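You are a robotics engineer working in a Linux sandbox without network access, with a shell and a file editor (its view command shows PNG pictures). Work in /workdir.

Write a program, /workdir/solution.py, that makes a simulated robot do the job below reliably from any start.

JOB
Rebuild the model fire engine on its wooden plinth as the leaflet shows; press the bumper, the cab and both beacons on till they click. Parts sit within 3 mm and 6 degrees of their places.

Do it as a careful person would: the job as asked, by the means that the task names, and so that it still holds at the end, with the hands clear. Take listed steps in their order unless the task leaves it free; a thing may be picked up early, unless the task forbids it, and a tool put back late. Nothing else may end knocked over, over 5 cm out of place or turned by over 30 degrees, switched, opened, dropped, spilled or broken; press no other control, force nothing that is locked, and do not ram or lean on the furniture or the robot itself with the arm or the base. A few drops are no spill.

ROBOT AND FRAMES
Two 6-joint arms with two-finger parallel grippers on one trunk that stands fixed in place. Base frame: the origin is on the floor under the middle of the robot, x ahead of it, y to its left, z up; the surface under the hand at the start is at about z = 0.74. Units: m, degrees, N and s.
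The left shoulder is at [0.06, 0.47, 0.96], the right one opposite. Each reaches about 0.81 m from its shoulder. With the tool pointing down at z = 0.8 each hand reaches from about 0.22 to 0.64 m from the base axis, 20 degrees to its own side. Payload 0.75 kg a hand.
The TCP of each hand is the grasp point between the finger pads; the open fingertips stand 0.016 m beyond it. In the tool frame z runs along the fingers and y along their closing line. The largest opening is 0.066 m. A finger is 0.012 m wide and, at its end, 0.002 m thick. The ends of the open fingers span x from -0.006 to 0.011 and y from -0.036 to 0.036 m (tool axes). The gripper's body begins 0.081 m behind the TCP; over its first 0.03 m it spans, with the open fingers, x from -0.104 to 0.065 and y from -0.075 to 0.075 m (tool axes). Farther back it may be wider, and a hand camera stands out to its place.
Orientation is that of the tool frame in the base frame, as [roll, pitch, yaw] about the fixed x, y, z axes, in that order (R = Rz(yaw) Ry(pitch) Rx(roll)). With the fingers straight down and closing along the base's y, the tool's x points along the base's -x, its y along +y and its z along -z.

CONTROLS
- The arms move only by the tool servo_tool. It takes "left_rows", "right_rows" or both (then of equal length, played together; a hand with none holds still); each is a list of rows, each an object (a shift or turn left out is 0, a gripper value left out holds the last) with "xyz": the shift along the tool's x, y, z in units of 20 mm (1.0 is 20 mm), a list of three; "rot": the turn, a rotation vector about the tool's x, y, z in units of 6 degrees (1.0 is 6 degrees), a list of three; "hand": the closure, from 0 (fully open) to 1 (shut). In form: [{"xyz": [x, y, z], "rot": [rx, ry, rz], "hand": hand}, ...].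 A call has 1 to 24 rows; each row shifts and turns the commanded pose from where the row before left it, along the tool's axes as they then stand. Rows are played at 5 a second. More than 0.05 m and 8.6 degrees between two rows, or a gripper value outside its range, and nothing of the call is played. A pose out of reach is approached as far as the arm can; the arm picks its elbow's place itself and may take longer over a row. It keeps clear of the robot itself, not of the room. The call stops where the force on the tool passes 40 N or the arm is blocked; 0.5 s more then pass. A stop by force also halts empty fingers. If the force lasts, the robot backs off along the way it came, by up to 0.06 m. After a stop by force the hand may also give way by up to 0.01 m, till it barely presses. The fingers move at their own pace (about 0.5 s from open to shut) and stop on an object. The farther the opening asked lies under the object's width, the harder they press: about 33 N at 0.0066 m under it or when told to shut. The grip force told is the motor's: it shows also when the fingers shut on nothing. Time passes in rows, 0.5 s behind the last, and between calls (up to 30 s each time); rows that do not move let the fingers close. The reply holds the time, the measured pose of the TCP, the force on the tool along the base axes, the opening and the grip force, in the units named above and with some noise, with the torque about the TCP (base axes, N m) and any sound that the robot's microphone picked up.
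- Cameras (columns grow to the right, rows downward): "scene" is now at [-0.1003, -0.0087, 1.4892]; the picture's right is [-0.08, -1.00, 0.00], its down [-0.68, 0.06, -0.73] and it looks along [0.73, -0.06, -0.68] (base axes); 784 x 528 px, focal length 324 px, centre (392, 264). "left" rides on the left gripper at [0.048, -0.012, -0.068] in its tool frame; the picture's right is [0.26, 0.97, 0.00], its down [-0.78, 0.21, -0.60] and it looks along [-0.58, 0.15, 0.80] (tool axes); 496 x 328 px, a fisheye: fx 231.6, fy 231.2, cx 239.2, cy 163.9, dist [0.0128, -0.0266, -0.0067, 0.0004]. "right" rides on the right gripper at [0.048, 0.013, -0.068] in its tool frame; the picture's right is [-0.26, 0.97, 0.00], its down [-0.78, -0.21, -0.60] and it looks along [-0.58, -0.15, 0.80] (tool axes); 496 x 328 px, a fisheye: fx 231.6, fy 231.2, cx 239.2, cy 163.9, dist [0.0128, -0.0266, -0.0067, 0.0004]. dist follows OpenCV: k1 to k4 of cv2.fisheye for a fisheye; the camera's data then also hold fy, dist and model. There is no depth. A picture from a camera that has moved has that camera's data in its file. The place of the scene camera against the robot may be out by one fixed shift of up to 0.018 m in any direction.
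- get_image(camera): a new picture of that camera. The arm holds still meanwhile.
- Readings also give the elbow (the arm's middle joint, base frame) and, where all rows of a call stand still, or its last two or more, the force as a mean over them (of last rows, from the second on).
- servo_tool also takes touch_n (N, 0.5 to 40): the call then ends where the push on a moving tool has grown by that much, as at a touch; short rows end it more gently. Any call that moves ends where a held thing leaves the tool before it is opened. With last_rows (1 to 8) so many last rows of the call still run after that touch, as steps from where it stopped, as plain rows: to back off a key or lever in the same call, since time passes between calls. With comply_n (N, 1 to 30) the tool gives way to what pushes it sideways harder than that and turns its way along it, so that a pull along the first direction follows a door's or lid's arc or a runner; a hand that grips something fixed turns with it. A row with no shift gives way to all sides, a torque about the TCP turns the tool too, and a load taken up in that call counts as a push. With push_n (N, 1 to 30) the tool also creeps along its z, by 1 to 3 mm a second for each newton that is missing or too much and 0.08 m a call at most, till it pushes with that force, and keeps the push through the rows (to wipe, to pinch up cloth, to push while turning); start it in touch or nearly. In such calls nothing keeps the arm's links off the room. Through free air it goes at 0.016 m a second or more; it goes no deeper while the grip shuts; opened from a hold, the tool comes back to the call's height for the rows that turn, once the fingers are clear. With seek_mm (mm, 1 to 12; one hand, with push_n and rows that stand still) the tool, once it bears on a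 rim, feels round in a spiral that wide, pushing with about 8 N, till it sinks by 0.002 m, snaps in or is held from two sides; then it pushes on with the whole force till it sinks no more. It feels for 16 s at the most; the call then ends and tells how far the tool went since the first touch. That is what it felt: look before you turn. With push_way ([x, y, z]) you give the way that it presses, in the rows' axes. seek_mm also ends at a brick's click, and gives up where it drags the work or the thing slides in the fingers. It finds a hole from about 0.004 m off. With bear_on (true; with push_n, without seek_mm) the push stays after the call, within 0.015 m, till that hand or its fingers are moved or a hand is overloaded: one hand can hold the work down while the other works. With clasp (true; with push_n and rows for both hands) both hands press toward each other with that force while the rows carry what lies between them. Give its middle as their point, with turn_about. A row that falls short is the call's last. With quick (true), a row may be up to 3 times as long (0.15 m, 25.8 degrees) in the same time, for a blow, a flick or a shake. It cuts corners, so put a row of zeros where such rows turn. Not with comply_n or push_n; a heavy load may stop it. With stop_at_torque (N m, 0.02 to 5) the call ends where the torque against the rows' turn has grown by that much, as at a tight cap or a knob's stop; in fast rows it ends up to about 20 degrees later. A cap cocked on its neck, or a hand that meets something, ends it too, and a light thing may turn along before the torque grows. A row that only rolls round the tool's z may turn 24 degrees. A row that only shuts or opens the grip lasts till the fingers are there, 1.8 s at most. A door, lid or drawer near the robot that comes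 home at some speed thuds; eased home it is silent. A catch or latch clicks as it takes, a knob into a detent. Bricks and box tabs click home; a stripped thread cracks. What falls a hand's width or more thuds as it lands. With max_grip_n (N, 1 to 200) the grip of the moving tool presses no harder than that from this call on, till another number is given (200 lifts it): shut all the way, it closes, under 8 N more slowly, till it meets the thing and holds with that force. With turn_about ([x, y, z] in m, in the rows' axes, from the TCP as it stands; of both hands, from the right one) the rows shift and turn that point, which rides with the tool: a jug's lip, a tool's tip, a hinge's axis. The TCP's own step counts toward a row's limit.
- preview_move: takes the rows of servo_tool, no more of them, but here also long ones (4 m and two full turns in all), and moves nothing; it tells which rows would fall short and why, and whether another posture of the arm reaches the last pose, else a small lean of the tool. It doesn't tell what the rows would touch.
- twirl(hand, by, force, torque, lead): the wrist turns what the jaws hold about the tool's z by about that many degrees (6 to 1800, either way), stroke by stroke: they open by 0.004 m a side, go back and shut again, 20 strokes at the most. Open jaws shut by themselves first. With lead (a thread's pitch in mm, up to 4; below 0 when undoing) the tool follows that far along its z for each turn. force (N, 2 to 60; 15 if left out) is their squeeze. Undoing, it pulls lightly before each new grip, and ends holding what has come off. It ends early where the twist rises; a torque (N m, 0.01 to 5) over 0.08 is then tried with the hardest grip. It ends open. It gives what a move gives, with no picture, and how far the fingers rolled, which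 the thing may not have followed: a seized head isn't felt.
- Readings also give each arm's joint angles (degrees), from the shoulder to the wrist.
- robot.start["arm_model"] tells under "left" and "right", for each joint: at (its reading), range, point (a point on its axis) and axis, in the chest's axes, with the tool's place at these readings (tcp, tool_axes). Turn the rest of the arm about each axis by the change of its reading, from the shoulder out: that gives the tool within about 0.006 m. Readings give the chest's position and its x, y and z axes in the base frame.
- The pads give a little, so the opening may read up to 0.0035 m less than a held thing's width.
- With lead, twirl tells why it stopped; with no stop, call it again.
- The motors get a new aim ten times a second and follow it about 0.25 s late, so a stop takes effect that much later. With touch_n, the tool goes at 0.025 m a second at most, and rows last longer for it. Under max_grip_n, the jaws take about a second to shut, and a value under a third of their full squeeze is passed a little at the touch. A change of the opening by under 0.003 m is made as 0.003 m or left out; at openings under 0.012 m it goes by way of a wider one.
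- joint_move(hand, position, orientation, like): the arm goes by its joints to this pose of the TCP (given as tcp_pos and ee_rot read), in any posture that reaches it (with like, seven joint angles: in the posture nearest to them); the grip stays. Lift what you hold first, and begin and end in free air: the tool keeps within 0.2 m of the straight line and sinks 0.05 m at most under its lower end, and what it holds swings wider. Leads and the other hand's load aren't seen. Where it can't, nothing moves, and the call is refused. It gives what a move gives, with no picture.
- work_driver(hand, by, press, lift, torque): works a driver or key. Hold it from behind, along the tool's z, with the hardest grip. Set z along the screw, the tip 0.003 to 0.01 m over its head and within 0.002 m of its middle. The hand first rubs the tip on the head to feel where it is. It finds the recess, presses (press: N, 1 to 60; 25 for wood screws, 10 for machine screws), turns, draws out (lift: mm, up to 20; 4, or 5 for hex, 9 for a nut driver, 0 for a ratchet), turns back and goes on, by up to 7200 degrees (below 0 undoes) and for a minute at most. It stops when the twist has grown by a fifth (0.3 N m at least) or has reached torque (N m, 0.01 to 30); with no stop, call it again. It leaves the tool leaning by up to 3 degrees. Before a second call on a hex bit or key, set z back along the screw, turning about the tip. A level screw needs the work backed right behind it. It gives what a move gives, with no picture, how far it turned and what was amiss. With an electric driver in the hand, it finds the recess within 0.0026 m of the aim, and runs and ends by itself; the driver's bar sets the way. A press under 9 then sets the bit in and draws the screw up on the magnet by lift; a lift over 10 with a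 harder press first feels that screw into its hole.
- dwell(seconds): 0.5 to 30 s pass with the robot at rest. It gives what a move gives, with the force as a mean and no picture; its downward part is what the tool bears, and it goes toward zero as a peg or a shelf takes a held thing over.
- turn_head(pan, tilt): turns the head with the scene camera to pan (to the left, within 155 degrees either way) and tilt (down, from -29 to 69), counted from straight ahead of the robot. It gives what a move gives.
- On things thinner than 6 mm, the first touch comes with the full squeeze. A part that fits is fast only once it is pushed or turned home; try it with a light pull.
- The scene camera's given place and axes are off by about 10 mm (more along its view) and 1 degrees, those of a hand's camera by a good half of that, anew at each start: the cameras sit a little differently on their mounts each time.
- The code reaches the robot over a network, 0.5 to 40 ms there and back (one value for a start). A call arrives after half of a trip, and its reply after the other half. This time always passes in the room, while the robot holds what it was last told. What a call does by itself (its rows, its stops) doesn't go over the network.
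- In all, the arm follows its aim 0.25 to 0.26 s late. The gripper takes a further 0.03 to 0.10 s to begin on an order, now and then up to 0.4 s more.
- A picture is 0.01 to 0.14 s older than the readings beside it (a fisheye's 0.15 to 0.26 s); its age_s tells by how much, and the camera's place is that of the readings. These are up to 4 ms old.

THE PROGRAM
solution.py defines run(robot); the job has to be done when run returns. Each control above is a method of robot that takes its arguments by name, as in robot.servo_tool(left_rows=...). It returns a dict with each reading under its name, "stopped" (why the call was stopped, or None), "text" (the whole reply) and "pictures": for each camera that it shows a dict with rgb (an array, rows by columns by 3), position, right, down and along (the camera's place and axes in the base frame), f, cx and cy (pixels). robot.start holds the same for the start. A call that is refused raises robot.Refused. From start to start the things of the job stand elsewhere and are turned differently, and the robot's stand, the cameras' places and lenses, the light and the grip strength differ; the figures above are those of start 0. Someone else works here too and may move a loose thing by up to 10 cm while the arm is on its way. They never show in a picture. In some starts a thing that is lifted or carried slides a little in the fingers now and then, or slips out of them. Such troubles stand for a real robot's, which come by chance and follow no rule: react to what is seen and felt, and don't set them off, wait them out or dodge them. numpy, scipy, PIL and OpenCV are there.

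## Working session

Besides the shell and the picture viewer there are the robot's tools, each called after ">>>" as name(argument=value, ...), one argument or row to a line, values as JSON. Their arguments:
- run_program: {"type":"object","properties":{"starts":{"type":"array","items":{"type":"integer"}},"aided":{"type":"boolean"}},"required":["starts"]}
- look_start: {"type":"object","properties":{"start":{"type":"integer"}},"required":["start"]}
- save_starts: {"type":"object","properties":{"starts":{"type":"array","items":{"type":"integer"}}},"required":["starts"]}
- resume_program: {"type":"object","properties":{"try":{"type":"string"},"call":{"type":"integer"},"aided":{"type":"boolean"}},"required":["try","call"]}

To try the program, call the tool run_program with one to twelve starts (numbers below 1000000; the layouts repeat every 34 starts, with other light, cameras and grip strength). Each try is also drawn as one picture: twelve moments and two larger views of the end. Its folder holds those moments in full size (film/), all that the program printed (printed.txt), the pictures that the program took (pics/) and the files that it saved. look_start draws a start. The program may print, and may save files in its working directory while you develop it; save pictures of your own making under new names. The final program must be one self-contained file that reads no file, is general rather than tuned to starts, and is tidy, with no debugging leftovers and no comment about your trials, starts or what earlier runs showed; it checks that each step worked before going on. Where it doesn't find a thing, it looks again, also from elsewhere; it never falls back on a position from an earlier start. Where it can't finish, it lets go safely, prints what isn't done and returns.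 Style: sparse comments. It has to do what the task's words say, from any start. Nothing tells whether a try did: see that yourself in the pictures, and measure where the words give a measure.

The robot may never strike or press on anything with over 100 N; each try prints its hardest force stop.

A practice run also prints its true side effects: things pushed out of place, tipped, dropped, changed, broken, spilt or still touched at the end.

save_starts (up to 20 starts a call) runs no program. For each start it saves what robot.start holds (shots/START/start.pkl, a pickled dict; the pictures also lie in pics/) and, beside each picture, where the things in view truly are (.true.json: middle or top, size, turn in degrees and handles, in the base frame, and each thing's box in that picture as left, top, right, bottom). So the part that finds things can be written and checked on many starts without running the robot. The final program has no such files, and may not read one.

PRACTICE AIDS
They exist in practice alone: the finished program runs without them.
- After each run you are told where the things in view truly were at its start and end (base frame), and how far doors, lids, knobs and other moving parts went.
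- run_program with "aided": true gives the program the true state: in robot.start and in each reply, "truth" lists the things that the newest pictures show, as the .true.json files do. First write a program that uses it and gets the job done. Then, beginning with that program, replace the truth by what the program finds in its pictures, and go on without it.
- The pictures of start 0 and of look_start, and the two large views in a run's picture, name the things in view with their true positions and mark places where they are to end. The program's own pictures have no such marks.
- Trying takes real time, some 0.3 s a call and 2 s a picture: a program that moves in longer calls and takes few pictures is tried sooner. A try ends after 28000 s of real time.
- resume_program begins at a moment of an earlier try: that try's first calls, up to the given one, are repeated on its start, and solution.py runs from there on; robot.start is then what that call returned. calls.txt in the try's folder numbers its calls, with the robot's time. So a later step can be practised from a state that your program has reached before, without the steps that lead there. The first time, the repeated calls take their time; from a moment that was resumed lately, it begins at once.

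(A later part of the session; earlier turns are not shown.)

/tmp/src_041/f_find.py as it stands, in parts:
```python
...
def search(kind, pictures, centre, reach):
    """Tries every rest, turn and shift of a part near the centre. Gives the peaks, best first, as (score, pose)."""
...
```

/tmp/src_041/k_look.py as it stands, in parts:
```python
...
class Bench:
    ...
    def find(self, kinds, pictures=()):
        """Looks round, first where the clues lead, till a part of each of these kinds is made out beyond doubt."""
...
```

>>> run_program(
  starts=[163,164,165,166,167,168],
  aided=true,
)

```text
start 163: the program ran to its end; ended at 2062 s after 1377 calls; force stops 0; side effects: none; picture: runs/041_start163/film.png
truly, at the start (base frame, m): fire engine chassis middle [0.511, -0.047, 0.784], turned -90.0 degrees; headlight panel middle [0.525, 0.312, 0.757], turned 90.0 degrees; brass bell middle [0.604, 0.192, 0.756], turned 38.0 degrees; siren middle [0.688, 0.211, 0.75], turned -23.0 degrees; cab interior middle [0.388, 0.402, 0.763], turned 55.0 degrees; engine cover middle [0.401, 0.189, 0.761], turned 25.0 degrees; tool locker middle [0.506, -0.29, 0.755], turned 3.0 degrees; yellow ladder middle [0.488, -0.391, 0.755], turned -83.0 degrees; boom cradle middle [0.413, -0.306, 0.767], turned 49.0 degrees; boom turret middle [0.563, -0.443, 0.764], turned -58.0 degrees; main boom middle [0.401, -0.052, 0.758], turned -88.0 degrees; basket boom middle [0.336, -0.039, 0.754], turned -91.0 degrees; rescue basket middle [0.331, -0.232, 0.76], turned 6.0 degrees; front bumper middle [0.622, 0.326, 0.755], turned 93.0 degrees; fire engine cab middle [0.373, 0.31, 0.778], turned 84.0 degrees; amber beacon middle [0.297, 0.222, 0.755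], turned 66.0 degrees
truly, at the end (base frame, m): fire engine chassis middle [0.51, -0.047, 0.784], turned -90.0 degrees; headlight panel middle [0.51, 0.111, 0.8], turned -90.0 degrees; brass bell middle [0.54, 0.116, 0.799], turned -94.0 degrees; siren middle [0.48, 0.116, 0.8], turned -90.0 degrees; cab interior middle [0.51, 0.074, 0.801], turned -89.0 degrees; engine cover middle [0.599, 0.017, 0.764], turned -156.0 degrees; tool locker middle [0.506, -0.29, 0.755], turned 3.0 degrees; yellow ladder middle [0.488, -0.391, 0.755], turned -83.0 degrees; boom cradle middle [0.413, -0.306, 0.767], turned 49.0 degrees; boom turret middle [0.563, -0.443, 0.764], turned -58.0 degrees; main boom middle [0.401, -0.052, 0.758], turned -88.0 degrees; basket boom middle [0.336, -0.039, 0.754], turned -92.0 degrees; rescue basket middle [0.331, -0.232, 0.76], turned 6.0 degrees; front bumper middle [0.51, 0.117, 0.788], turned -90.0 degrees; fire engine cab middle [0.51, 0.065, 0.814], turned -90.0 degrees; amber beacon middle [0.526, 0.075, 0.845], turned 152.0 degrees
Stopped: the engine cover won't go on. Not done: engine cover, cradle, ladder, locker, turret, main boom, basket boom, basket.
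built 8 calls 1377 pictures 200 troubles [' headlight panel the headlight panel slipped out', ' bell the bell slipped out', ' engine cover the engine cover slipped out', ' engine cover no hand gets at the engine cover', ' engine cover no hand gets at the engine cover', ' engine cover no hand gets at the engine cover', ' engine cover no hand gets at the engine cover', ' engine cover no hand gets at the engine cover', ' engine cover no hand gets at the engine cover', ' engine cover no hand gets at the engine cover', ' engine cover no hand gets at the engine cover', ' engine cover no hand gets at the engine cover', ' engine cover no hand gets at the engine cover']

start 164: the program ran to its end; ended at 5606 s after 3872 calls; force stops 1, the hardest at 40 N; side effects: none; picture: runs/041_start164/film.png
truly, at the start (base frame, m): fire engine chassis middle [0.55, -0.14, 0.784], turned -91.0 degrees; headlight panel middle [0.572, 0.08, 0.757], turned -103.0 degrees; siren middle [0.631, 0.246, 0.758], turned -148.0 degrees; cab interior middle [0.375, 0.122, 0.765], turned -82.0 degrees; engine cover middle [0.355, 0.199, 0.761], turned 72.0 degrees; tool locker middle [0.714, -0.373, 0.747], turned -173.0 degrees; yellow ladder middle [0.605, -0.486, 0.755], turned -88.0 degrees; boom cradle middle [0.356, -0.438, 0.767], turned 102.0 degrees; boom turret middle [0.407, -0.385, 0.764], turned -75.0 degrees; main boom middle [0.426, -0.095, 0.758], turned -78.0 degrees; basket boom middle [0.37, -0.151, 0.754], turned -90.0 degrees; rescue basket middle [0.359, -0.294, 0.76], turned 86.0 degrees; front bumper middle [0.604, 0.149, 0.756], turned 5.0 degrees; fire engine cab middle [0.468, 0.164, 0.778], turned -124.0 degrees; amber beacon middle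 [0.468, 0.289, 0.755], turned -64.0 degrees; amber beacon middle [0.334, -0.185, 0.755], turned -150.0 degrees
truly, at the end (base frame, m): fire engine chassis middle [0.554, -0.14, 0.784], turned -92.0 degrees; headlight panel middle [0.559, 0.017, 0.8], turned -91.0 degrees; siren middle [0.529, 0.023, 0.8], turned -91.0 degrees; cab interior middle [0.557, -0.019, 0.801], turned -92.0 degrees; engine cover middle [0.555, -0.083, 0.809], turned 88.0 degrees; tool locker middle [0.525, -0.179, 0.819], turned -92.0 degrees; yellow ladder middle [0.58, -0.181, 0.819], turned 88.0 degrees; boom cradle middle [0.554, -0.114, 0.831], turned 88.0 degrees; boom turret middle [0.549, -0.27, 0.828], turned -92.0 degrees; main boom middle [0.46, 0.01, 0.756], turned -79.0 degrees; basket boom middle [0.448, -0.009, 0.757], turned -82.0 degrees; rescue basket middle [0.537, -0.514, 0.766], turned 124.0 degrees; front bumper middle [0.559, 0.024, 0.788], turned -91.0 degrees; fire engine cab middle [0.557, -0.028, 0.814], turned -92.0 degrees; amber beacon middle [0.573, -0.019, 0.845], turned -67.0 degrees
Stopped: the main boom won't go on. Not done: main boom, basket boom, basket.
built 13 calls 3872 pictures 521 troubles [' headlight panel things have been moved', " headlight panel the headlight panel doesn't sit", ' locker the locker slipped out', ' turret the turret slipped out', ' main boom the main boom slipped out', ' engine cover the engine cover sits badly in the hand', ' engine cover no free way for the right hand', ' main boom things have been moved', ' main boom the main boom slipped out', ' main boom things have been moved', ' main boom things have been moved', ' main boom things have been moved', ' main boom things have been moved', " main boom the fingers don't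 get down round the main boom", " main boom the fingers don't get down round the main boom"]

start 165: the program ran to its end; ended at 2272 s after 1786 calls; force stops 0; side effects: none; picture: runs/041_start165/film.png
truly, at the start (base frame, m): fire engine chassis middle [0.511, -0.047, 0.784], turned -90.0 degrees; headlight panel middle [0.644, 0.228, 0.749], turned -66.0 degrees; brass bell middle [0.521, 0.313, 0.756], turned -60.0 degrees; siren middle [0.622, 0.294, 0.75], turned 26.0 degrees; cab interior middle [0.397, 0.289, 0.765], turned 144.0 degrees; engine cover middle [0.409, 0.213, 0.761], turned -80.0 degrees; tool locker middle [0.611, -0.342, 0.755], turned 135.0 degrees; yellow ladder middle [0.479, -0.397, 0.755], turned 26.0 degrees; boom cradle middle [0.369, -0.314, 0.767], turned 83.0 degrees; boom turret middle [0.31, -0.352, 0.764], turned 96.0 degrees; main boom middle [0.358, -0.189, 0.758], turned 88.0 degrees; basket boom middle [0.308, -0.077, 0.754], turned -97.0 degrees; rescue basket middle [0.404, -0.486, 0.76], turned 151.0 degrees; front bumper middle [0.5, 0.279, 0.756], turned -88.0 degrees; fire engine cab middle [0.569, 0.408, 0.776], turned -61.0 degrees; amber beacon middle [0.321, 0.284, 0.755], turned 68.0 degrees
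truly, at the end (base frame, m): fire engine chassis middle [0.511, -0.046, 0.784], turned -90.0 degrees; headlight panel middle [0.51, 0.111, 0.8], turned -90.0 degrees; siren middle [0.481, 0.116, 0.8], turned -90.0 degrees; cab interior middle [0.51, 0.075, 0.801], turned -90.0 degrees; engine cover middle [0.51, 0.01, 0.809], turned -90.0 degrees; tool locker middle [0.483, -0.086, 0.819], turned -90.0 degrees; boom cradle middle [0.511, -0.02, 0.831], turned -90.0 degrees; boom turret middle [0.511, -0.177, 0.828], turned 90.0 degrees; main boom middle [0.511, -0.092, 0.848], turned -90.0 degrees; basket boom middle [0.511, -0.109, 0.858], turned -90.0 degrees; rescue basket middle [0.511, -0.209, 0.868], turned -91.0 degrees; front bumper middle [0.51, 0.117, 0.788], turned -90.0 degrees; fire engine cab middle [0.511, 0.066, 0.814], turned -90.0 degrees; amber beacon middle [0.495, 0.076, 0.845], turned -55.0 degrees; amber beacon middle [0.527, 0.076, 0.845], turned -2.0 degrees
built 16 calls 1786 pictures 233 troubles [" headlight panel the panel isn't where it was", ' siren the siren slipped out', ' interior the interior slipped out', ' left beacon the left beacon slipped out']

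start 166: the program ran to its end; ended at 2340 s after 1227 calls; force stops 0; side effects: none; picture: runs/041_start166/film.png
truly, at the start (base frame, m): fire engine chassis middle [0.511, -0.047, 0.784], turned -90.0 degrees; headlight panel middle [0.606, 0.095, 0.757], turned 154.0 degrees; brass bell middle [0.59, 0.263, 0.756], turned -9.0 degrees; siren middle [0.496, 0.206, 0.758], turned -156.0 degrees; cab interior middle [0.381, 0.226, 0.765], turned -89.0 degrees; engine cover middle [0.315, 0.134, 0.761], turned -44.0 degrees; tool locker middle [0.58, -0.405, 0.755], turned -42.0 degrees; yellow ladder middle [0.479, -0.399, 0.755], turned 94.0 degrees; boom cradle middle [0.335, -0.386, 0.767], turned 74.0 degrees; boom turret middle [0.38, -0.3, 0.764], turned 106.0 degrees; main boom middle [0.401, -0.052, 0.758], turned -88.0 degrees; basket boom middle [0.331, -0.062, 0.754], turned -89.0 degrees; rescue basket middle [0.409, -0.414, 0.76], turned 14.0 degrees; front bumper middle [0.575, 0.202, 0.756], turned -18.0 degrees; fire engine cab middle [0.393, 0.388, 0.778], turned -52.0 degrees; amber beacon middle [0.293, -0.056, 0.755], turned -46.0 degrees
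truly, at the end (base frame, m): fire engine chassis middle [0.511, -0.047, 0.784], turned -90.0 degrees; headlight panel middle [0.511, 0.11, 0.8], turned -90.0 degrees; brass bell middle [0.541, 0.116, 0.799], turned 28.0 degrees; siren middle [0.481, 0.116, 0.8], turned -90.0 degrees; cab interior middle [0.511, 0.075, 0.801], turned -90.0 degrees; engine cover middle [0.315, 0.134, 0.761], turned -44.0 degrees; tool locker middle [0.58, -0.405, 0.755], turned -41.0 degrees; yellow ladder middle [0.479, -0.399, 0.755], turned 94.0 degrees; boom cradle middle [0.335, -0.386, 0.767], turned 73.0 degrees; boom turret middle [0.38, -0.3, 0.764], turned 106.0 degrees; main boom middle [0.401, -0.052, 0.758], turned -88.0 degrees; basket boom middle [0.331, -0.062, 0.754], turned -89.0 degrees; rescue basket middle [0.409, -0.414, 0.76], turned 14.0 degrees; front bumper middle [0.511, 0.117, 0.788], turned -90.0 degrees; fire engine cab middle [0.375, 0.02, 0.79], turned -21.0 degrees; amber beacon middle [0.293, -0.056, 0.755], turned -46.0 degrees
Stopped: the cab is nowhere to be seen. Not done: cab, left beacon, right beacon, engine cover, cradle, ladder, locker, turret, main boom, basket boom, basket.
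built 5 calls 1227 pictures 239 troubles [' headlight panel the headlight panel slipped out', ' siren the siren slipped out', ' cab the cab slipped out']

start 167: the simulator could not run this start; take another

start 168: the program ran to its end; ended at 2586 s after 1549 calls; force stops 0; side effects: none; picture: runs/041_start168/film.png
truly, at the start (base frame, m): fire engine chassis middle [0.52, -0.041, 0.784], turned -89.0 degrees; headlight panel middle [0.621, 0.289, 0.749], turned 5.0 degrees; brass bell middle [0.57, 0.252, 0.756], turned 3.0 degrees; siren middle [0.514, 0.282, 0.758], turned 173.0 degrees; cab interior middle [0.293, 0.09, 0.765], turned -108.0 degrees; engine cover middle [0.281, -0.022, 0.761], turned -6.0 degrees; tool locker middle [0.514, -0.263, 0.755], turned -179.0 degrees; yellow ladder middle [0.639, -0.328, 0.747], turned 46.0 degrees; boom cradle middle [0.292, -0.2, 0.767], turned 92.0 degrees; boom turret middle [0.311, -0.367, 0.764], turned -59.0 degrees; main boom middle [0.386, -0.046, 0.758], turned -87.0 degrees; basket boom middle [0.341, -0.078, 0.754], turned 87.0 degrees; rescue basket middle [0.432, -0.468, 0.76], turned 14.0 degrees; front bumper middle [0.577, 0.204, 0.756], turned 89.0 degrees; fire engine cab middle [0.385, 0.395, 0.778], turned -49.0 degrees; amber beacon middle [0.398, 0.072, 0.755], turned 177.0 degrees
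truly, at the end (base frame, m): fire engine chassis middle [0.52, -0.041, 0.784], turned -89.0 degrees; headlight panel middle [0.518, 0.117, 0.8], turned -87.0 degrees; siren middle [0.488, 0.121, 0.8], turned -89.0 degrees; cab interior middle [0.518, 0.081, 0.801], turned -89.0 degrees; engine cover middle [0.52, 0.017, 0.809], turned -89.0 degrees; tool locker middle [0.509, -0.084, 0.82], turned -87.0 degrees; yellow ladder middle [0.549, -0.08, 0.819], turned 91.0 degrees; boom cradle middle [0.52, -0.015, 0.831], turned -89.0 degrees; boom turret middle [0.311, -0.367, 0.764], turned -59.0 degrees; main boom middle [0.387, -0.046, 0.758], turned -87.0 degrees; basket boom middle [0.341, -0.078, 0.754], turned 87.0 degrees; rescue basket middle [0.432, -0.468, 0.76], turned 14.0 degrees; front bumper middle [0.517, 0.123, 0.788], turned -89.0 degrees; fire engine cab middle [0.518, 0.072, 0.814], turned -89.0 degrees
Stopped: the locker is nowhere to be seen. Not done: locker, turret, main boom, basket boom, basket.
built 11 calls 1549 pictures 242 troubles [' siren the siren slipped out', ' locker the locker slipped out']
```

```bash
cd /workdir; for s in 163 166 168; do echo == $s; grep -E "DROP|SALV|TRUE|found|TROUBLE|PLAN" runs/041_start$s/notes.txt | tac | awk '{print} /DROP/{exit}' | tac | head -16 | cut -c1-190; done
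```

```text
== 163
[1236] DROP engine cover 58.07939255535115 [ 7.94 -2.88]
[1236] TROUBLE engine cover the engine cover slipped out
[1254]    found cover [160.  63.  16.] 1.39 0.14 TRUTH [-0.2  0.7  0.1] yaw -127 tilt 90/90
[1254] TROUBLE engine cover no hand gets at the engine cover
[1268]    found cover [160.  63.  16.] 1.43 0.12 TRUTH [-0.3  0.7  0.1] yaw 127 tilt 90/90
[1268] TROUBLE engine cover no hand gets at the engine cover
[1283]    found cover [160.  63.  16.] 1.44 0.12 TRUTH [-0.3  0.7  0.1] yaw 127 tilt 90/90
[1283] TROUBLE engine cover no hand gets at the engine cover
[1297]    found cover [160.  63.  16.] 1.42 0.12 TRUTH [-0.3  0.8  0.1] yaw 127 tilt 90/90
[1297] TROUBLE engine cover no hand gets at the engine cover
[1311]    found cover [160.  63.  16.] 1.41 0.12 TRUTH [-0.3  0.7  0.1] yaw 127 tilt 90/90
[1311] TROUBLE engine cover no hand gets at the engine cover
[1327]    found cover [160.  63.  16.] 1.41 0.12 TRUTH [-0.3  0.7  0.1] yaw 127 tilt 90/90
[1327] TROUBLE engine cover no hand gets at the engine cover
[1340]    found cover [160.  63.  16.] 1.41 0.12 TRUTH [-0.2  0.7  0.1] yaw 127 tilt 90/90
[1340] TROUBLE engine cover no hand gets at the engine cover
== 166
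[766] DROP cab 59.701360930226116 [ 3.01 10.6 ]
[766] TROUBLE cab the cab slipped out
[783]    SALVAGE cab [125, 126, 127, 128] None
[783]    TRUE cab [(([ 72.1, 115. ,  77.2]), 21)]
[827]    SALVAGE cab [138, 139, 140, 141] None
[827]    TRUE cab [(([ 72.1, 115. ,  77.2]), 21)]
[854]    SALVAGE cab [144, 145, 146, 147] None
[854]    TRUE cab [(([ 72.1, 115. ,  77.2]), 21)]
[877]    SALVAGE cab [150, 151, 152, 153] None
[877]    TRUE cab [(([ 72.1, 115. ,  77.2]), 21)]
[973]    SALVAGE cab [174, 175, 176, 177] None
[973]    TRUE cab [(([ 72.1, 115. ,  77.2]), 21)]
[996]    SALVAGE cab [180, 181, 182, 183] None
[996]    TRUE cab [(([ 72.1, 115. ,  77.2]), 21)]
[1019]    SALVAGE cab [186, 187, 188, 189] None
[1019]    TRUE cab [(([ 72.1, 115. ,  77.2]), 21)]
== 168
[1098] DROP locker 17.81262539795284 [ 2.62 -2.62]
[1098] TROUBLE locker the locker slipped out
[1116]    SALVAGE locker [132, 133, 134, 135] None
[1116]    TRUE locker [(([ 84. , -44.9,  72.2]), 90)]
[1169]    SALVAGE locker [145, 146, 147, 148] None
[1169]    TRUE locker [(([ 84. , -44.9,  72.2]), 90)]
[1193]    SALVAGE locker [151, 152, 153, 154] None
[1193]    TRUE locker [(([ 84. , -44.9,  72.2]), 90)]
[1214]    SALVAGE locker [157, 158, 159, 160] (([145.59,   0.94, 105.85]), ([0.02, 0.31, 0.95]), (-0.09814304472950486), (0.0602673776732251))
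[1214]    TRUE locker [(([ 84. , -44.9,  72.2]), 90)]
[1305]    SALVAGE locker [181, 182, 183, 184] None
[1305]    TRUE locker [(([ 84. , -44.9,  72.2]), 90)]
[1328]    SALVAGE locker [187, 188, 189, 190] None
[1328]    TRUE locker [(([ 84. , -44.9,  72.2]), 90)]
[1350]    SALVAGE locker [193, 194, 195, 196] None
[1350]    TRUE locker [(([ 84. , -44.9,  72.2]), 90)]
```

View /workdir/runs/041_start163/film.png

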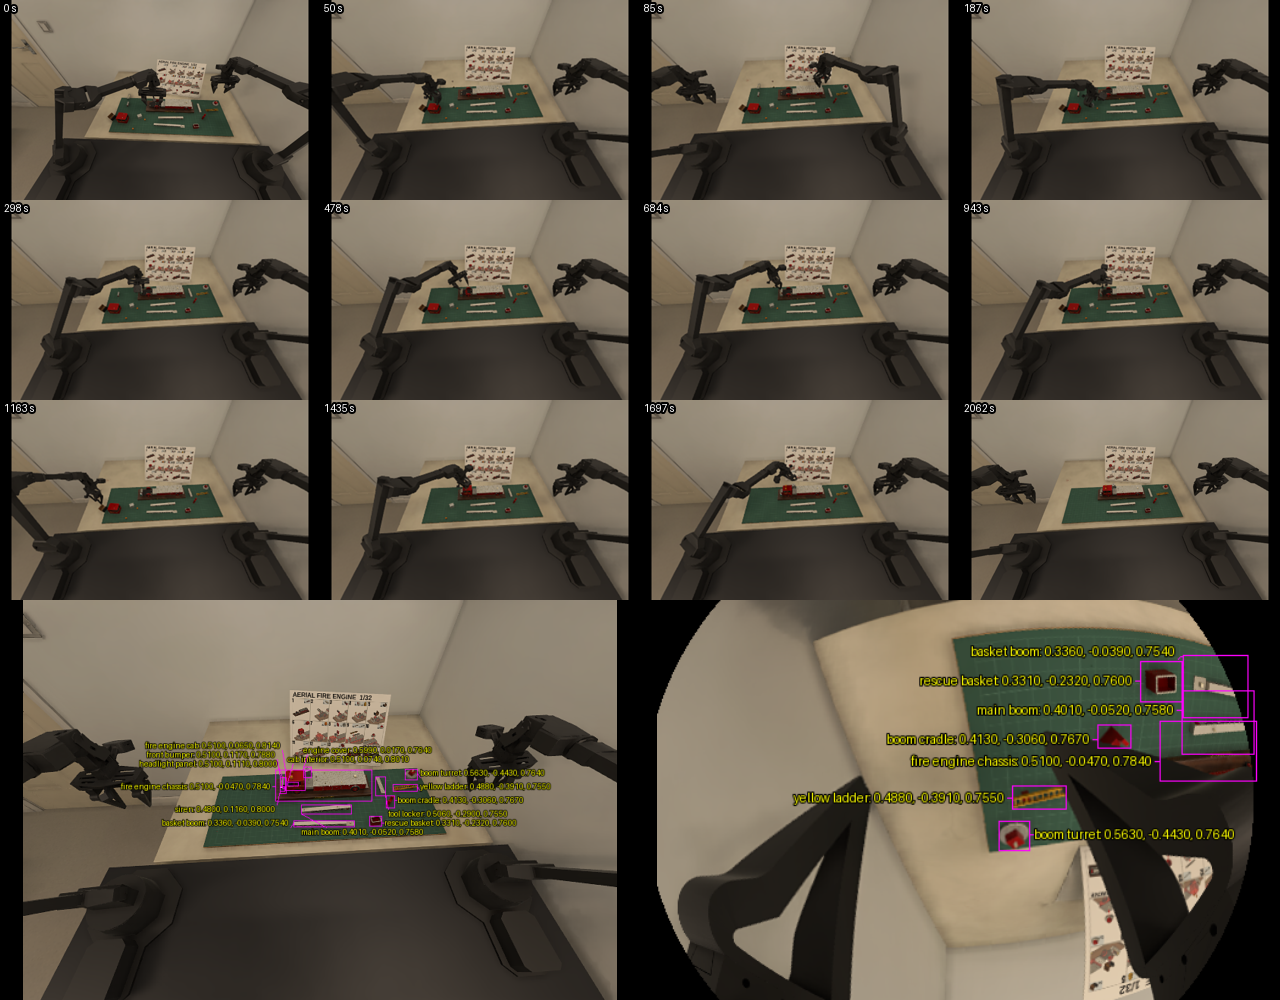

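```bash
cd /workdir; V=1 ./py sv.py 041_166 cab 72 115 77 130 125 126 127 128 2>&1 | tail -12 | cut -c1-150; cp v/a.png v/b.png; V=1 ./py sv.py 041_168 locker 84 -45 72 130 132 133 134 135 2>&1 | tail -12 | cut -c1-150; ./py - <<'E'
import cv2,numpy as np
cv2.imwrite('v/a.png',np.vstack([cv2.imread('v/b.png'),cv2.imread('v/a.png')]))
E
```

```text
      try [ 68.  114.4  75.8] [0.29 0.02 0.96] [0.15 0.95] score 7498 area 11527 share 0.32 red 0.34 gap -26.7
      try [ 77.2 116.8  64.4] [ 0.35 -0.29 -0.89] [0.03 0.94] score 6975 area 10665 share 0.27 red -0.02 gap -22.8
      try [ 76.7 106.8  75.1] [-0.73  0.39  0.57] [ 0.4  -0.56] score 5687 area 10942 share 0.24 red -0.01 gap -26.4
      try [ 71.3 115.9  69. ] [ 0.29 -0.47 -0.83] [0.02 0.96] score 7130 area 11910 share 0.27 red 0.04 gap -26.8
      try [ 83.9 113.5  70.9] [ 0.26  0.92 -0.28] [0.16 0.95] score 6740 area 11116 share 0.27 red -0.04 gap -26.6
      try [ 69.9 112.8  69.2] [0.47 0.07 0.88] [0.18 0.86] score 7514 area 11059 share 0.27 red 0.28 gap -20.1
      try [ 75.  114.9  73.2] [-0.23  0.52  0.82] [ 0.24 -0.94] score 6575 area 11605 share 0.26 red 0.04 gap -25.7
      try [ 76.9 120.9  69.2] [ 0.59 -0.73  0.36] [ 0.03 -0.81] score 6302 area 11562 share 0.24 red -0.01 gap -23.2
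      try [ 78.7 111.9  65.7] [ 0.24  0.6  -0.76] [0.23 0.94] score 6126 area 10250 share 0.27 red -0.11 gap -25.2
      try [ 65.7 113.   68.9] [ 0.21  0.94 -0.28] [-0.18 -0.96] score 6158 area 12618 share 0.24 red 0.08 gap -26.2
6.1s
      try [147.   10.9   4.2] [ 0.31  0.88 -0.36] [-0.06 -0.95] score -0 area 330 share 0.54 red 0.00 gap -11.4
      try [143.9  11.8   3.9] [-0.27  0.9   0.34] [ 0.09 -0.96] score -14 area 134 share 0.54 red 0.00 gap -9.6
      try [137.9  15.4  42.8] [-0.13 -0.39  0.91] [0.03 0.99] score -93 area 786 share 0.39 red 0.00 gap -8.0
      try [145.7  18.9   1.1] [ 0.06  0.73 -0.68] [-0.01 -1.  ] score 54 area 87 share 0.49 red 0.00 gap -8.7
      try [147.1   3.3   3.8] [-0.1   0.24 -0.97] [0.03 0.99] score 45 area 85 share 0.59 red 0.00 gap -9.1
      try [146.9  11.1   7.9] [ 0.32 -0.35  0.88] [-0.06  0.94] score 76 area 507 share 0.37 red 0.00 gap -9.1
      try [146.9  24.    1. ] [0.18 0.98 0.06] [-0.04 -0.98] score 70 area 109 share 0.46 red 0.00 gap -9.1
      try [150.  -40.6  -3.1] [ 0.33 -0.45 -0.83] [0.31 0.89] score -144 area 462 share 0.26 red 0.00 gap -19.5
      try [142.1 -23.7  10.5] [-0.29 -0.75 -0.6 ] [ 0.11 -0.95] score -57 area 286 share 0.49 red 0.00 gap -9.1
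      try [144.   -4.    7.7] [0.79 0.31 0.53] [-0.16  0.59] score -6 area 321 share 0.50 red 0.00 gap -26.1
5.2s
```

View /workdir/v/a.png

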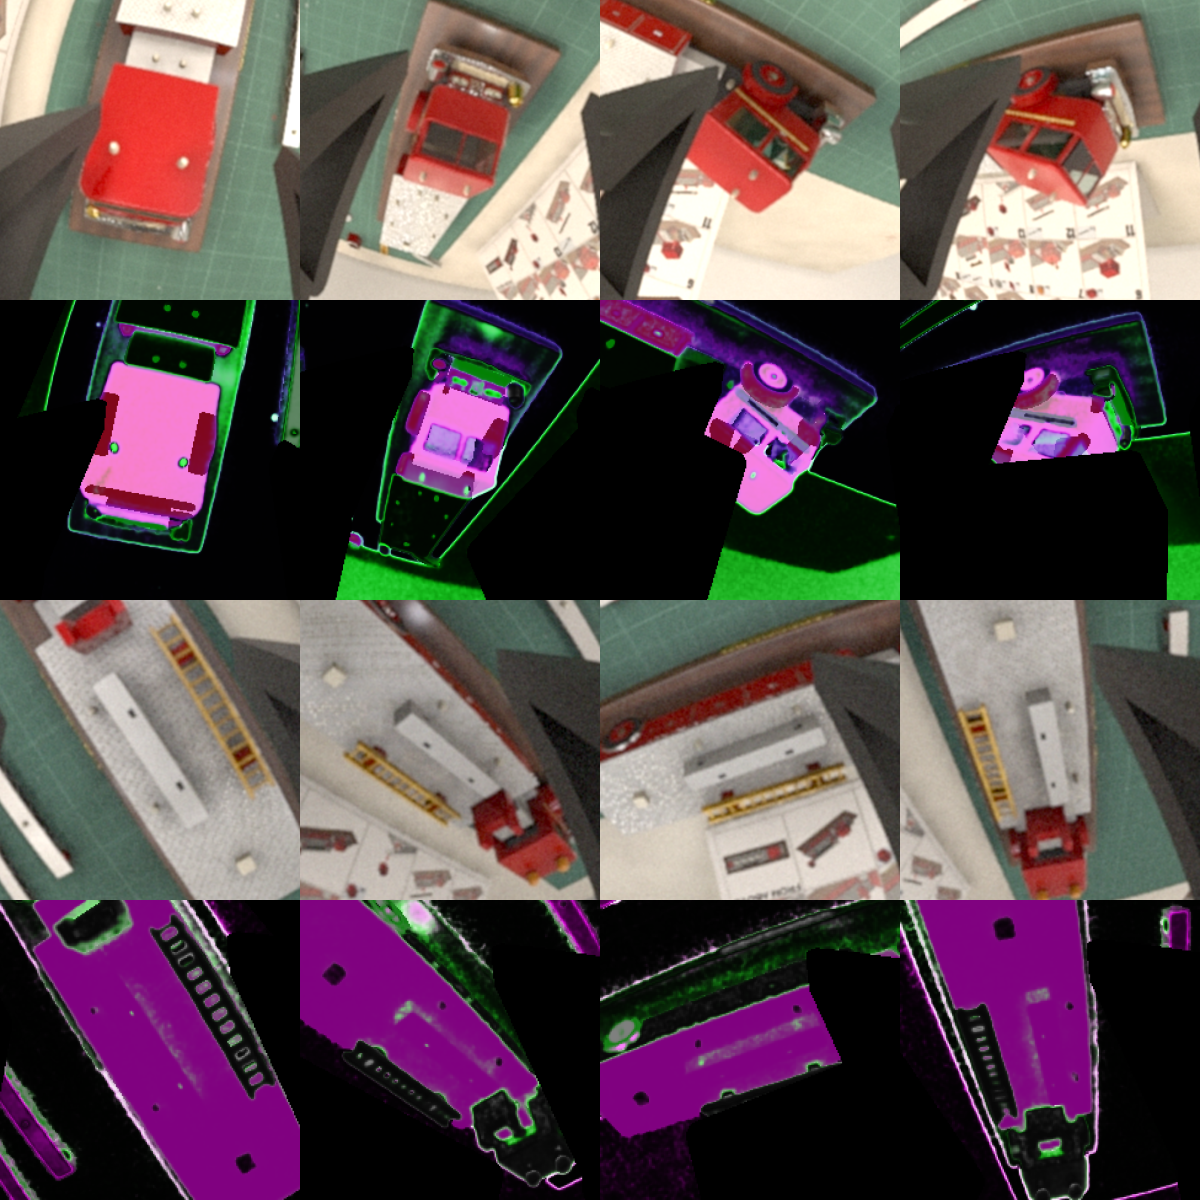

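```bash
cd /workdir; grep -E "DROP|SALV|TRUE|found|TROUBLE|PLAN|STRAY|GONE|RESULT|>> " runs/041_start164/notes.txt | awk '/DROP main/{f=1} f' | cut -c1-175 | head -70
```

```text
[2529] DROP main boom 59.88445613118508 [4.67 5.57]
[2529] TROUBLE main boom the main boom slipped out
[2548]    SALVAGE main boom [253, 254, 255, 256] (([ 73.6 , -70.91,  98.23]), ([-0.02, -0.09, -1.  ]), (0.4942628872539382), 1)
[2548]    TRUE main boom [(([ 75.4, -40.3, 104.2]), 2)]
[2595]    SALVAGE main boom [266, 267, 268, 269] (([ 91.04,  48.94, 187.36]), ([ 0.98, -0.19,  0.03]), (0.22751327743618455), (0.014295553471558087))
[2595]    TRUE main boom [(([ 66.4, -40.5, 100.2]), 0)]
[2619]    SALVAGE main boom [272, 273, 274, 275] (([ 66.85, -32.77,  96.21]), ([-0.12,  0.03,  0.99]), (0.8706633745479464), (0.5976454436478185))
[2634]    SALVAGE closer main boom [276, 277, 278, 279] None
[2634]    TRUE main boom [(([ 65.4, -42.5,  94.2]), 6)]
[2654]    SALVAGE main boom [282, 283, 284, 285] (([ 69.01, -83.17, 169.16]), ([-0.88, -0.18,  0.43]), (0.23155723799198027), 1)
[2654]    TRUE main boom [(([ 65.4, -42.5,  94.2]), 6)]
[2742]    SALVAGE main boom [306, 307, 308, 309] None
[2742]    TRUE main boom [(([ 65.4, -42.5,  94.2]), 6)]
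[2764]    SALVAGE main boom [312, 313, 314, 315] (([ 65.54, -42.57,  94.89]), ([-0.11,  0.03,  0.99]), (1.0011084031383375), (0.10927634104351247))
[2779]    SALVAGE closer main boom [316, 317, 318, 319] (([ 65.54, -42.61,  94.5 ]), ([-0.11,  0.03,  0.99]), (0.9167335540190752), 1)
[2779]    TRUE main boom [(([ 65.4, -42.5,  94.2]), 6)]
[2779]    found main boom [ 66. -43.  95.] 0.92 1.00 TRUTH [-0.1  0.1 -0.3] yaw 0 tilt 6/6
[2779] PLAN main boom right cost 0.1 width 16.0 opening 32.0 [ 65.54 -42.61  94.5 ] -> False False [ 0.05  0.1  -0.99]
[2842]    found main boom [ -99. -280.   11.] 1.52 0.47 TRUTH [ 0.9  0.8 -0.3] yaw -0 tilt 0/0
[2842] PLAN main boom right cost 0.9 width 15.8 opening 32.0 [ -99.3  -280.25   10.53] -> [ 74.1  -45.46  89.69] True [-0.04  0.26 -0.97]
[2917]    RESULT main boom 334 True TRUTH [0.3 0.  0.1] yaw -0 tilt 0/0
[2917] PLAN basket boom right cost 1.2 width 13.8 opening 32.0 [-108.58  -14.85    5.94] -> [ 73.93 -62.06 104.31] True [-0.    0.26 -0.97]
[2980]    RESULT basket boom 340 True TRUTH [-0.1  0.   0.1] yaw -0 tilt 0/0
[2980] PLAN basket right cost 0.1 width 36.0 opening 52.0 [-117.44 -158.78   13.04] -> [  72.77 -162.89  107.19] True [-0. -0. -1.]
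[3024]    RESULT basket 346 True TRUTH [-0.7 -0.5  0. ] yaw -0 tilt 0/0
[3030]    RESULT panel 347 True TRUTH [ 0.6 -1.1  0.6] yaw 2 tilt 0/0
[3033]    RESULT siren 348 True TRUTH [ 0.7 -1.9  1. ] yaw 1 tilt 0/0
[3037]    RESULT bell 349 True TRUTH [ 0.3 -0.8  1. ] yaw -132 tilt 0/0
[3049]    RESULT cover 352 False TRUTH [ 0.8 -0.1 -7.1] yaw 180 tilt 0/0
[3052]    RESULT cradle 353 True TRUTH [1.  0.  0.3] yaw 180 tilt 0/0
[3057]    RESULT ladder 354 True TRUTH [ 0.1 -0.1  0.1] yaw -0 tilt 0/0
[3061]    RESULT locker 355 True TRUTH [0.1 0.1 0.3] yaw -0 tilt 0/0
[3064]    RESULT turret 356 True TRUTH [-0.   0.1 -0.5] yaw -90 tilt 0/0
[3073]    RESULT main boom 359 True TRUTH [ 0.3 -0.9  0.1] yaw -0 tilt 0/0
[3076]    RESULT basket boom 360 True TRUTH [ 0.4 -0.9  0. ] yaw -0 tilt 0/0
[3080]    RESULT basket 361 True TRUTH [-0.7 -0.5  0. ] yaw -0 tilt 0/0
[3080] PLAN engine cover right cost 13.8 width 32.0 opening 48.0 [75.9  56.78 68.37] -> [-100.   -380.      0.05] False [-0.    0.38 -0.93]
[3138] PLAN engine cover right cost 6.0 width 32.0 opening 48.0 [ -98.11 -380.47   12.98] -> [75.72 56.62 48.22] True [-0.26 -0.   -0.97]
[3162] TROUBLE engine cover the engine cover sits badly in the hand
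[3184] PLAN engine cover right cost 6.1 width 32.0 opening 48.0 [-102.89 -379.69   12.98] -> [75.92 56.5  48.21] True [-0.26 -0.   -0.97]
[3202] TROUBLE engine cover no free way for the right hand
[3222] PLAN engine cover right cost 6.1 width 32.0 opening 48.0 [-100.12 -380.11   12.98] -> [75.92 56.5  48.21] True [-0.26 -0.   -0.97]
[3292]    RESULT cover 387 True TRUTH [0.4 0.1 0.1] yaw -180 tilt 0/0
[3298]    RESULT panel 388 True TRUTH [-0.3 -1.1  0.6] yaw 2 tilt 0/0
[3301]    RESULT siren 389 True TRUTH [-0.2 -2.   1.1] yaw 1 tilt 0/0
[3304]    RESULT bell 390 True TRUTH [-0.6 -0.7  1.1] yaw -132 tilt 0/0
[3316]    RESULT cover 393 True TRUTH [0.4 0.1 0.1] yaw -180 tilt 0/0
[3319]    RESULT cradle 394 True TRUTH [0.5 0.  0.3] yaw -180 tilt 0/0
[3323]    RESULT ladder 395 True TRUTH [-0.1 -0.   0.1] yaw 0 tilt 0/0
[3327]    RESULT locker 396 True TRUTH [0.8 0.  0.3] yaw 0 tilt 0/0
[3330]    RESULT turret 397 True TRUTH [ 1.   0.1 -0.6] yaw -90 tilt 0/0
[3339]    RESULT main boom 400 False TRUTH [ -51.2 -216.9  -88. ] yaw 35 tilt 90/0
[3350]    RESULT basket boom 403 False TRUTH [ -48.9 -218.9  -97. ] yaw 35 tilt 90/0
[3360]    RESULT basket 406 False TRUTH [  -1.  -207.6 -102. ] yaw 35 tilt 90/0
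[3377]    SALVAGE basket boom [408, 409, 410, 411] (([  45.71, -317.6 ,   31.66]), ([ 0.03,  1.  , -0.  ]), (0.5946485838487433), (0.03043791037091803))
[3391]    SALVAGE closer basket boom [412, 413, 414, 415] None
[3391]    SALVAGE basket [408, 409, 410, 411] None
[3391]    TRUE basket boom [(([  24.7, -281.3,   13.2]), 90)]
[3391]    TRUE basket [(([  71.2, -370.5,   18.2]), 90)]
[3445]    SALVAGE main boom [427, 428, 429, 430] None
[3445]    SALVAGE basket [427, 428, 429, 430] None
[3445]    TRUE main boom [(([  23.3, -262.3,   12.2]), 90)]
[3445]    TRUE basket [(([  71.2, -370.5,   18.2]), 90)]
[3469]    SALVAGE main boom [433, 434, 435, 436] None
[3469]    SALVAGE basket [433, 434, 435, 436] None
[3469]    TRUE main boom [(([  23.3, -262.3,   12.2]), 90)]
[3469]    TRUE basket [(([  71.2, -370.5,   18.2]), 90)]
[3489]    SALVAGE main boom [439, 440, 441, 442] None
[3489]    SALVAGE basket [439, 440, 441, 442] None
[3489]    TRUE main boom [(([  23.3, -262.3,   12.2]), 90)]
```

```bash
cd /workdir; grep -E "SITS cover|watch chassis" runs/041_start164/notes.txt | awk -F'[][]' '$2>2500 && $2<3060 || /SITS/' | cut -c1-120; cat > /tmp/sits.py <<'E'
import glob,re,numpy as np
for d in sorted(glob.glob('runs/03[1-9]_*/notes.txt')+glob.glob('runs/04*/notes.txt')):
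    v=[];out=[]; last=False
    for l in open(d):
        if 'SITS' in l: v.append(tuple(map(float,re.search(r'lead (\S+) there (\S+)',l).groups())))
        if 'RESULT' in l:
            name=re.search(r'RESULT (.*?) \d',l)[1]
            if v and (np.mean(v,0)[0]<0.2 or np.mean(v,0)[1]<0.1): out.append('%s%s %s %s'%('*'*last,name,' '.join('%.2f/%.2f'%x for x in v),'' if 'True' in l else 'FALSE'+l[l.find('TRUTH')+5:].strip()[:20]))
            v=[]
            last|=name=='basket'
    if out: print(d[5:17],'; '.join(out))
E
./py /tmp/sits.py
```

```text
[2030]    SITS cover 188 0.02 -0.11 0.31 0.55 -0.01 0.09 lead 0.54 there 0.88
[2871]    watch chassis 0.13 0.03 0.00 -0.00 0.00 -0.08 0.50
[2877]    watch chassis 0.06 0.05 0.00 -0.00 0.00 -0.03 0.58
[2951]    watch chassis -0.14 0.02 0.00 -0.00 0.00 0.05 0.65
[2957]    watch chassis -0.06 0.04 -0.00 -0.00 0.00 0.05 0.64
[3003]    watch chassis -0.03 -0.09 0.00 0.00 0.00 0.02 0.63
[3007]    watch chassis 0.19 -0.05 0.00 -0.01 0.00 -0.06 0.64
[3043]    SITS cover 350 0.16 -0.15 0.85 0.19 0.42 0.02 lead -0.29 there 0.81
[3046]    SITS cover 351 0.15 -0.16 0.78 0.11 0.41 0.04 lead -0.24 there 0.82
[3049]    SITS cover 352 0.21 -0.17 0.84 0.28 0.51 -0.03 lead -0.26 there 0.86
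[3286]    SITS cover 385 -0.05 -0.05 0.76 0.12 -0.12 0.10 lead 0.07 there 0.85
[3289]    SITS cover 386 -0.10 -0.00 0.75 -0.04 -0.26 0.07 lead -0.03 there 0.90
[3292]    SITS cover 387 -0.11 -0.02 0.77 0.01 -0.26 0.10 lead 0.05 there 0.88
[3310]    SITS cover 391 -0.02 -0.06 0.79 0.16 -0.03 0.08 lead -0.07 there 0.87
[3313]    SITS cover 392 -0.01 -0.07 0.82 0.18 -0.06 0.06 lead -0.09 there 0.88
[3316]    SITS cover 393 -0.07 -0.05 0.81 0.11 -0.17 0.09 lead -0.08 there 0.85
031_start131 *panel 1.54/0.09 
031_start133 *panel 1.53/0.09 
032_start142 *panel 1.44/0.08 
035_start136 *panel 1.68/0.06 
035_start158 beacon -0.09/0.49 0.33/0.47 0.13/0.52 
037_start141 *locker 0.08/0.70 0.01/0.69 0.01/0.69 
037_start174 *cover 0.25/0.68 -0.29/0.85 0.52/0.64 
039_start183 *main boom 0.07/0.42 0.09/0.45 0.18/0.39 
040_start153 *panel 1.43/0.09 
041_start164 panel 0.23/-0.19 -0.21/-0.24 -0.95/-0.67 FALSE[ -2.4 -17.9 -11.7] ; panel 0.14/0.46 0.09/0.49 -0.45/0.16 ; *cover -0.29/0.81 -0.24/0.82 -0.26/0.86 FALSE[ 0.8 -0.1 -7.1] yaw; *main boom 0.21/0.30 0.22/0.32 0.13/-0.06 ; *cover 0.07/0.85 -0.03/0.90 0.05/0.88 ; *cover -0.07/0.87 -0.09/0.88 -0.08/0.85 ; *main boom -0.38/-0.66 -0.34/-0.69 -0.49/-0.60 FALSE[ -51.2 -216.9  -88.; *basket boom 0.17/-0.73 -0.06/-0.32 -0.04/-0.72 FALSE[ -48.9 -218.9  -97.; *basket 0.20/-0.92 0.09/-0.83 0.13/-0.74 FALSE[  -1.  -207.6 -102.
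041_start168 siren -0.12/0.58 0.57/0.58 -0.04/0.60 
```

```bash
cd /workdir; cat src/e_fit.py; grep -n "class Shape" -A32 src/a_geom.py; sed -n 1,30p src/b_prim.py; grep -n "^EASEL\|^WALL\|^FOOT" -A1 src/*.py
```

```text
# Fitting shapes to pictures

ALIKE = 10.0  # so many neighbouring edge points err together


def edge_hits(pic, points, tangents, reach):
    """The picture's edges across these outline points.

    Gives which points show, how a point's motion moves it across its edge (px per mm),
    and the offsets and strengths of the three best edges near each.
    """
    moved = pic.project(points[:, None] + np.concatenate([np.zeros((len(points), 1, 3)), 0.01 * tangents[:, None],
                                                          np.tile(0.01 * np.eye(3), (len(points), 1, 1))], 1))
    uv, along = moved[:, 0], unit(moved[:, 1] - moved[:, 0])
    across = along[:, ::-1] * [1, -1]
    slope = ((moved[:, 2:] - uv[:, None]) * across[:, None]).sum(2) * 100
    steps = np.arange(-reach - 1, reach + 1.1, 0.5)
    line = uv[:, None] + steps[:, None] * across[:, None]
    profile = sum(sample(pic.smooth, line + k * along[:, None]) for k in (-1.2, 0, 1.2)) / 3
    rise = np.linalg.norm(profile[:, 2:] - profile[:, :-2], axis=2)
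    a, b, c = rise[:, :-2], rise[:, 1:-1], rise[:, 2:]
    peak = (b > a) & (b >= c) & pic.shows(line[:, 2:-2])
    strength = peak * np.clip((b - 1.5) / (12 + 0.08 * profile[:, 2:-2].mean(2)), 0, 1) ** 0.7
    place = steps[2:-2] + 0.25 * (a - c) / np.minimum(a - 2 * b + c, -1e-6) * peak
    best = np.argsort(-strength / (1 + (place / reach) ** 2), axis=1)[:, :3]
    return pic.shows(uv), slope, np.take_along_axis(place, best, 1), np.take_along_axis(strength, best, 1)


def solve_edges(J, places, strengths, prior, pull, scales):
    """The step that lays outline points on edges, its information, and each point's support."""
    x, i = np.zeros(J.shape[1]), np.arange(len(J))
    for scale in scales:
        r = places - (J @ x)[:, None]
        w = strengths / (1 + (r / scale) ** 2) ** 2
        k = w.argmax(1)
        info = J.T @ (J * w[i, k, None])
        x = np.linalg.solve(info + prior, J.T @ (w[i, k] * places[i, k]) + prior @ pull)
    return x, info, (np.minimum(2 * strengths, 1) * np.exp(-(places - (J @ x)[:, None]) ** 2)).max(1)


def fit_shape(shape, T, views, prior, reaches=(4, 3, 2), anchor=None, most=260):
    """The pose near T at which the shape's outline lies on the pictures' edges.

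    Each view is (picture, the shape's place on the thing that is fitted, what may hide it). The prior
    holds the pose to the anchor. Gives the pose, its information and the share of the outline that is met.
    """
    anchor = T if anchor is None else anchor
    info, share = np.zeros((6, 6)), 0.0
    for reach in reaches:
        rows = []
        for pic, place, screens in views:
            at, eye = T @ place, pic.T[:3, 3]
            edges = shape.outline(apply(np.linalg.inv(at), eye), most)[0]
            edges = edges[pic.shows(pic.project(apply(at, edges[:, :3])))]
            for screen, S in screens:
                edges = edges[~screen.hides(apply(inv(S), eye), apply(inv(S) @ at, edges[:, :3]))]
            if len(edges) >= 4:
                points = apply(at, edges[:, :3])
                _, slope, places, strengths = edge_hits(pic, points, edges[:, 3:6] @ at[:3, :3].T, reach)
                rows.append((np.c_[slope, np.cross(points - T[:3, 3], slope)], places, strengths))
        if not rows:
            break
        J, places, strengths = (np.vstack(column) for column in zip(*rows))
        step, info, support = solve_edges(J, places, strengths, ALIKE * prior, offset(anchor, T),
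                                          np.geomspace(0.6 * reach, max(0.6, 0.25 * reach), 5))
        T, share = nudge(T, step), float(support.mean())
    return T, info / ALIKE, share
103:class Shape:
104-    """A union of convex solids, each given as (paint, corner points[, paint of its top])."""
105-
106-    def __init__(self, solids, step=1.0):
107-        self.solids = solids
108-        self.planes, self.paints, edges = [], [], []
109-        for number, (paint, points, *top) in enumerate(solids):
110-            hull = ConvexHull(points)
111-            eq = hull.equations
112-            same = (np.abs(eq[:, None] - eq[None]).max(2) < 1e-5).argmax(1)
113-            planes = eq[np.unique(same)]
114-            self.planes.append(planes)
115-            self.paints.append(np.where(planes[:, 2] > 0.7, top[0] if top else paint, paint))
116-            for i, j in itertools.product(range(len(eq)), range(3)):
117-                k = hull.neighbors[i, j]
118-                if i < k and same[i] != same[k]:
119-                    a, b = np.delete(hull.simplices[i], j)
120-                    edges.append((number, a, b, eq[i, :3], eq[k, :3]))
121-        self.low = np.array([s[1].min(0) for s in solids])
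122-        self.high = np.array([s[1].max(0) for s in solids])
123-        corners = np.vstack([s[1] for s in solids])
124-        self.corners = corners[ConvexHull(corners).vertices]
125-        self.middle = (self.low.min(0) + self.high.max(0)) / 2
126-        self.size = self.high.max(0) - self.low.min(0)
127-        self.radius = np.linalg.norm(self.corners - self.middle, axis=1).max()
128-        self.sample_edges(edges, step)
129-        sharp = self.edges[(self.edges[:, 6:9] * self.edges[:, 9:12]).sum(1) < 0.6, :3]
130-        self.probes = np.vstack([corners, sharp[::2]])
131-        self.aspects = {}
132-
133-    def sample_edges(self, edges, step):
134-        rows = []
135-        for number, a, b, n1, n2 in edges:


# The kit. Every part has its origin under its middle, with -x toward the engine's front.

RED, AMBER, YELLOW, BRASS, CHROME, GREY, WHITE, CREAM, BLACK, SEAT, WOOD, GLASS, MAT, TOP = range(14)
MIRROR = -2  # polished chrome, which looks like whatever it reflects


def shining(paints, normals, rays, up):
    """The paints as they look along these rays: a mirror is bright where it shows the room above."""
    bounce = rays - 2 * (rays * normals).sum(-1, keepdims=True) * normals
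    return np.where((paints == MIRROR) & ((bounce * up).sum(-1) > 0), CHROME, paints)


def block(paint, x, y, z, *top):
    """A box; a single number stands for a span to both sides."""
    x, y, z = ((-v, v) if np.isscalar(v) else v for v in (x, y, z))
    return (paint, np.array(list(itertools.product(x, y, z)), float), *top)


def prism(paint, half, z, *top):
    """An upright prism over an outline that is mirrored in y."""
    return (paint, np.array([(x, s * y, h) for x, y in half for s in (-1, 1) for h in z], float), *top)


def lathe(paint, at, rings, axis=2, sides=16):
    """A round solid from (radius, distance along the axis) pairs."""
    a = (np.arange(sides) + 0.5) * 2 * np.pi / sides
    points = np.vstack([np.c_[r * np.cos(a), r * np.sin(a), np.full(sides, h)] for r, h in rings])
    return paint, np.roll(points, axis + 1, axis=1) + at
src/b_qkit.py:260:EASEL = Shape([(WHITE, np.array([(x, s * SHEET[1], z) for x, z in ((0, 0), SHEET[::2], (176, 0)) for s in (1, -1)]))], 4)
src/b_qkit.py:261:WALL = Shape([block(WHITE, (-500, 700), (-650, -555), (-8, 600))], 8)
src/b_qkit.py:262:FOOT = Shape([block(BLACK, (-200, 182), 620, (700, 836))], 8)
src/b_qkit.py-263-
```

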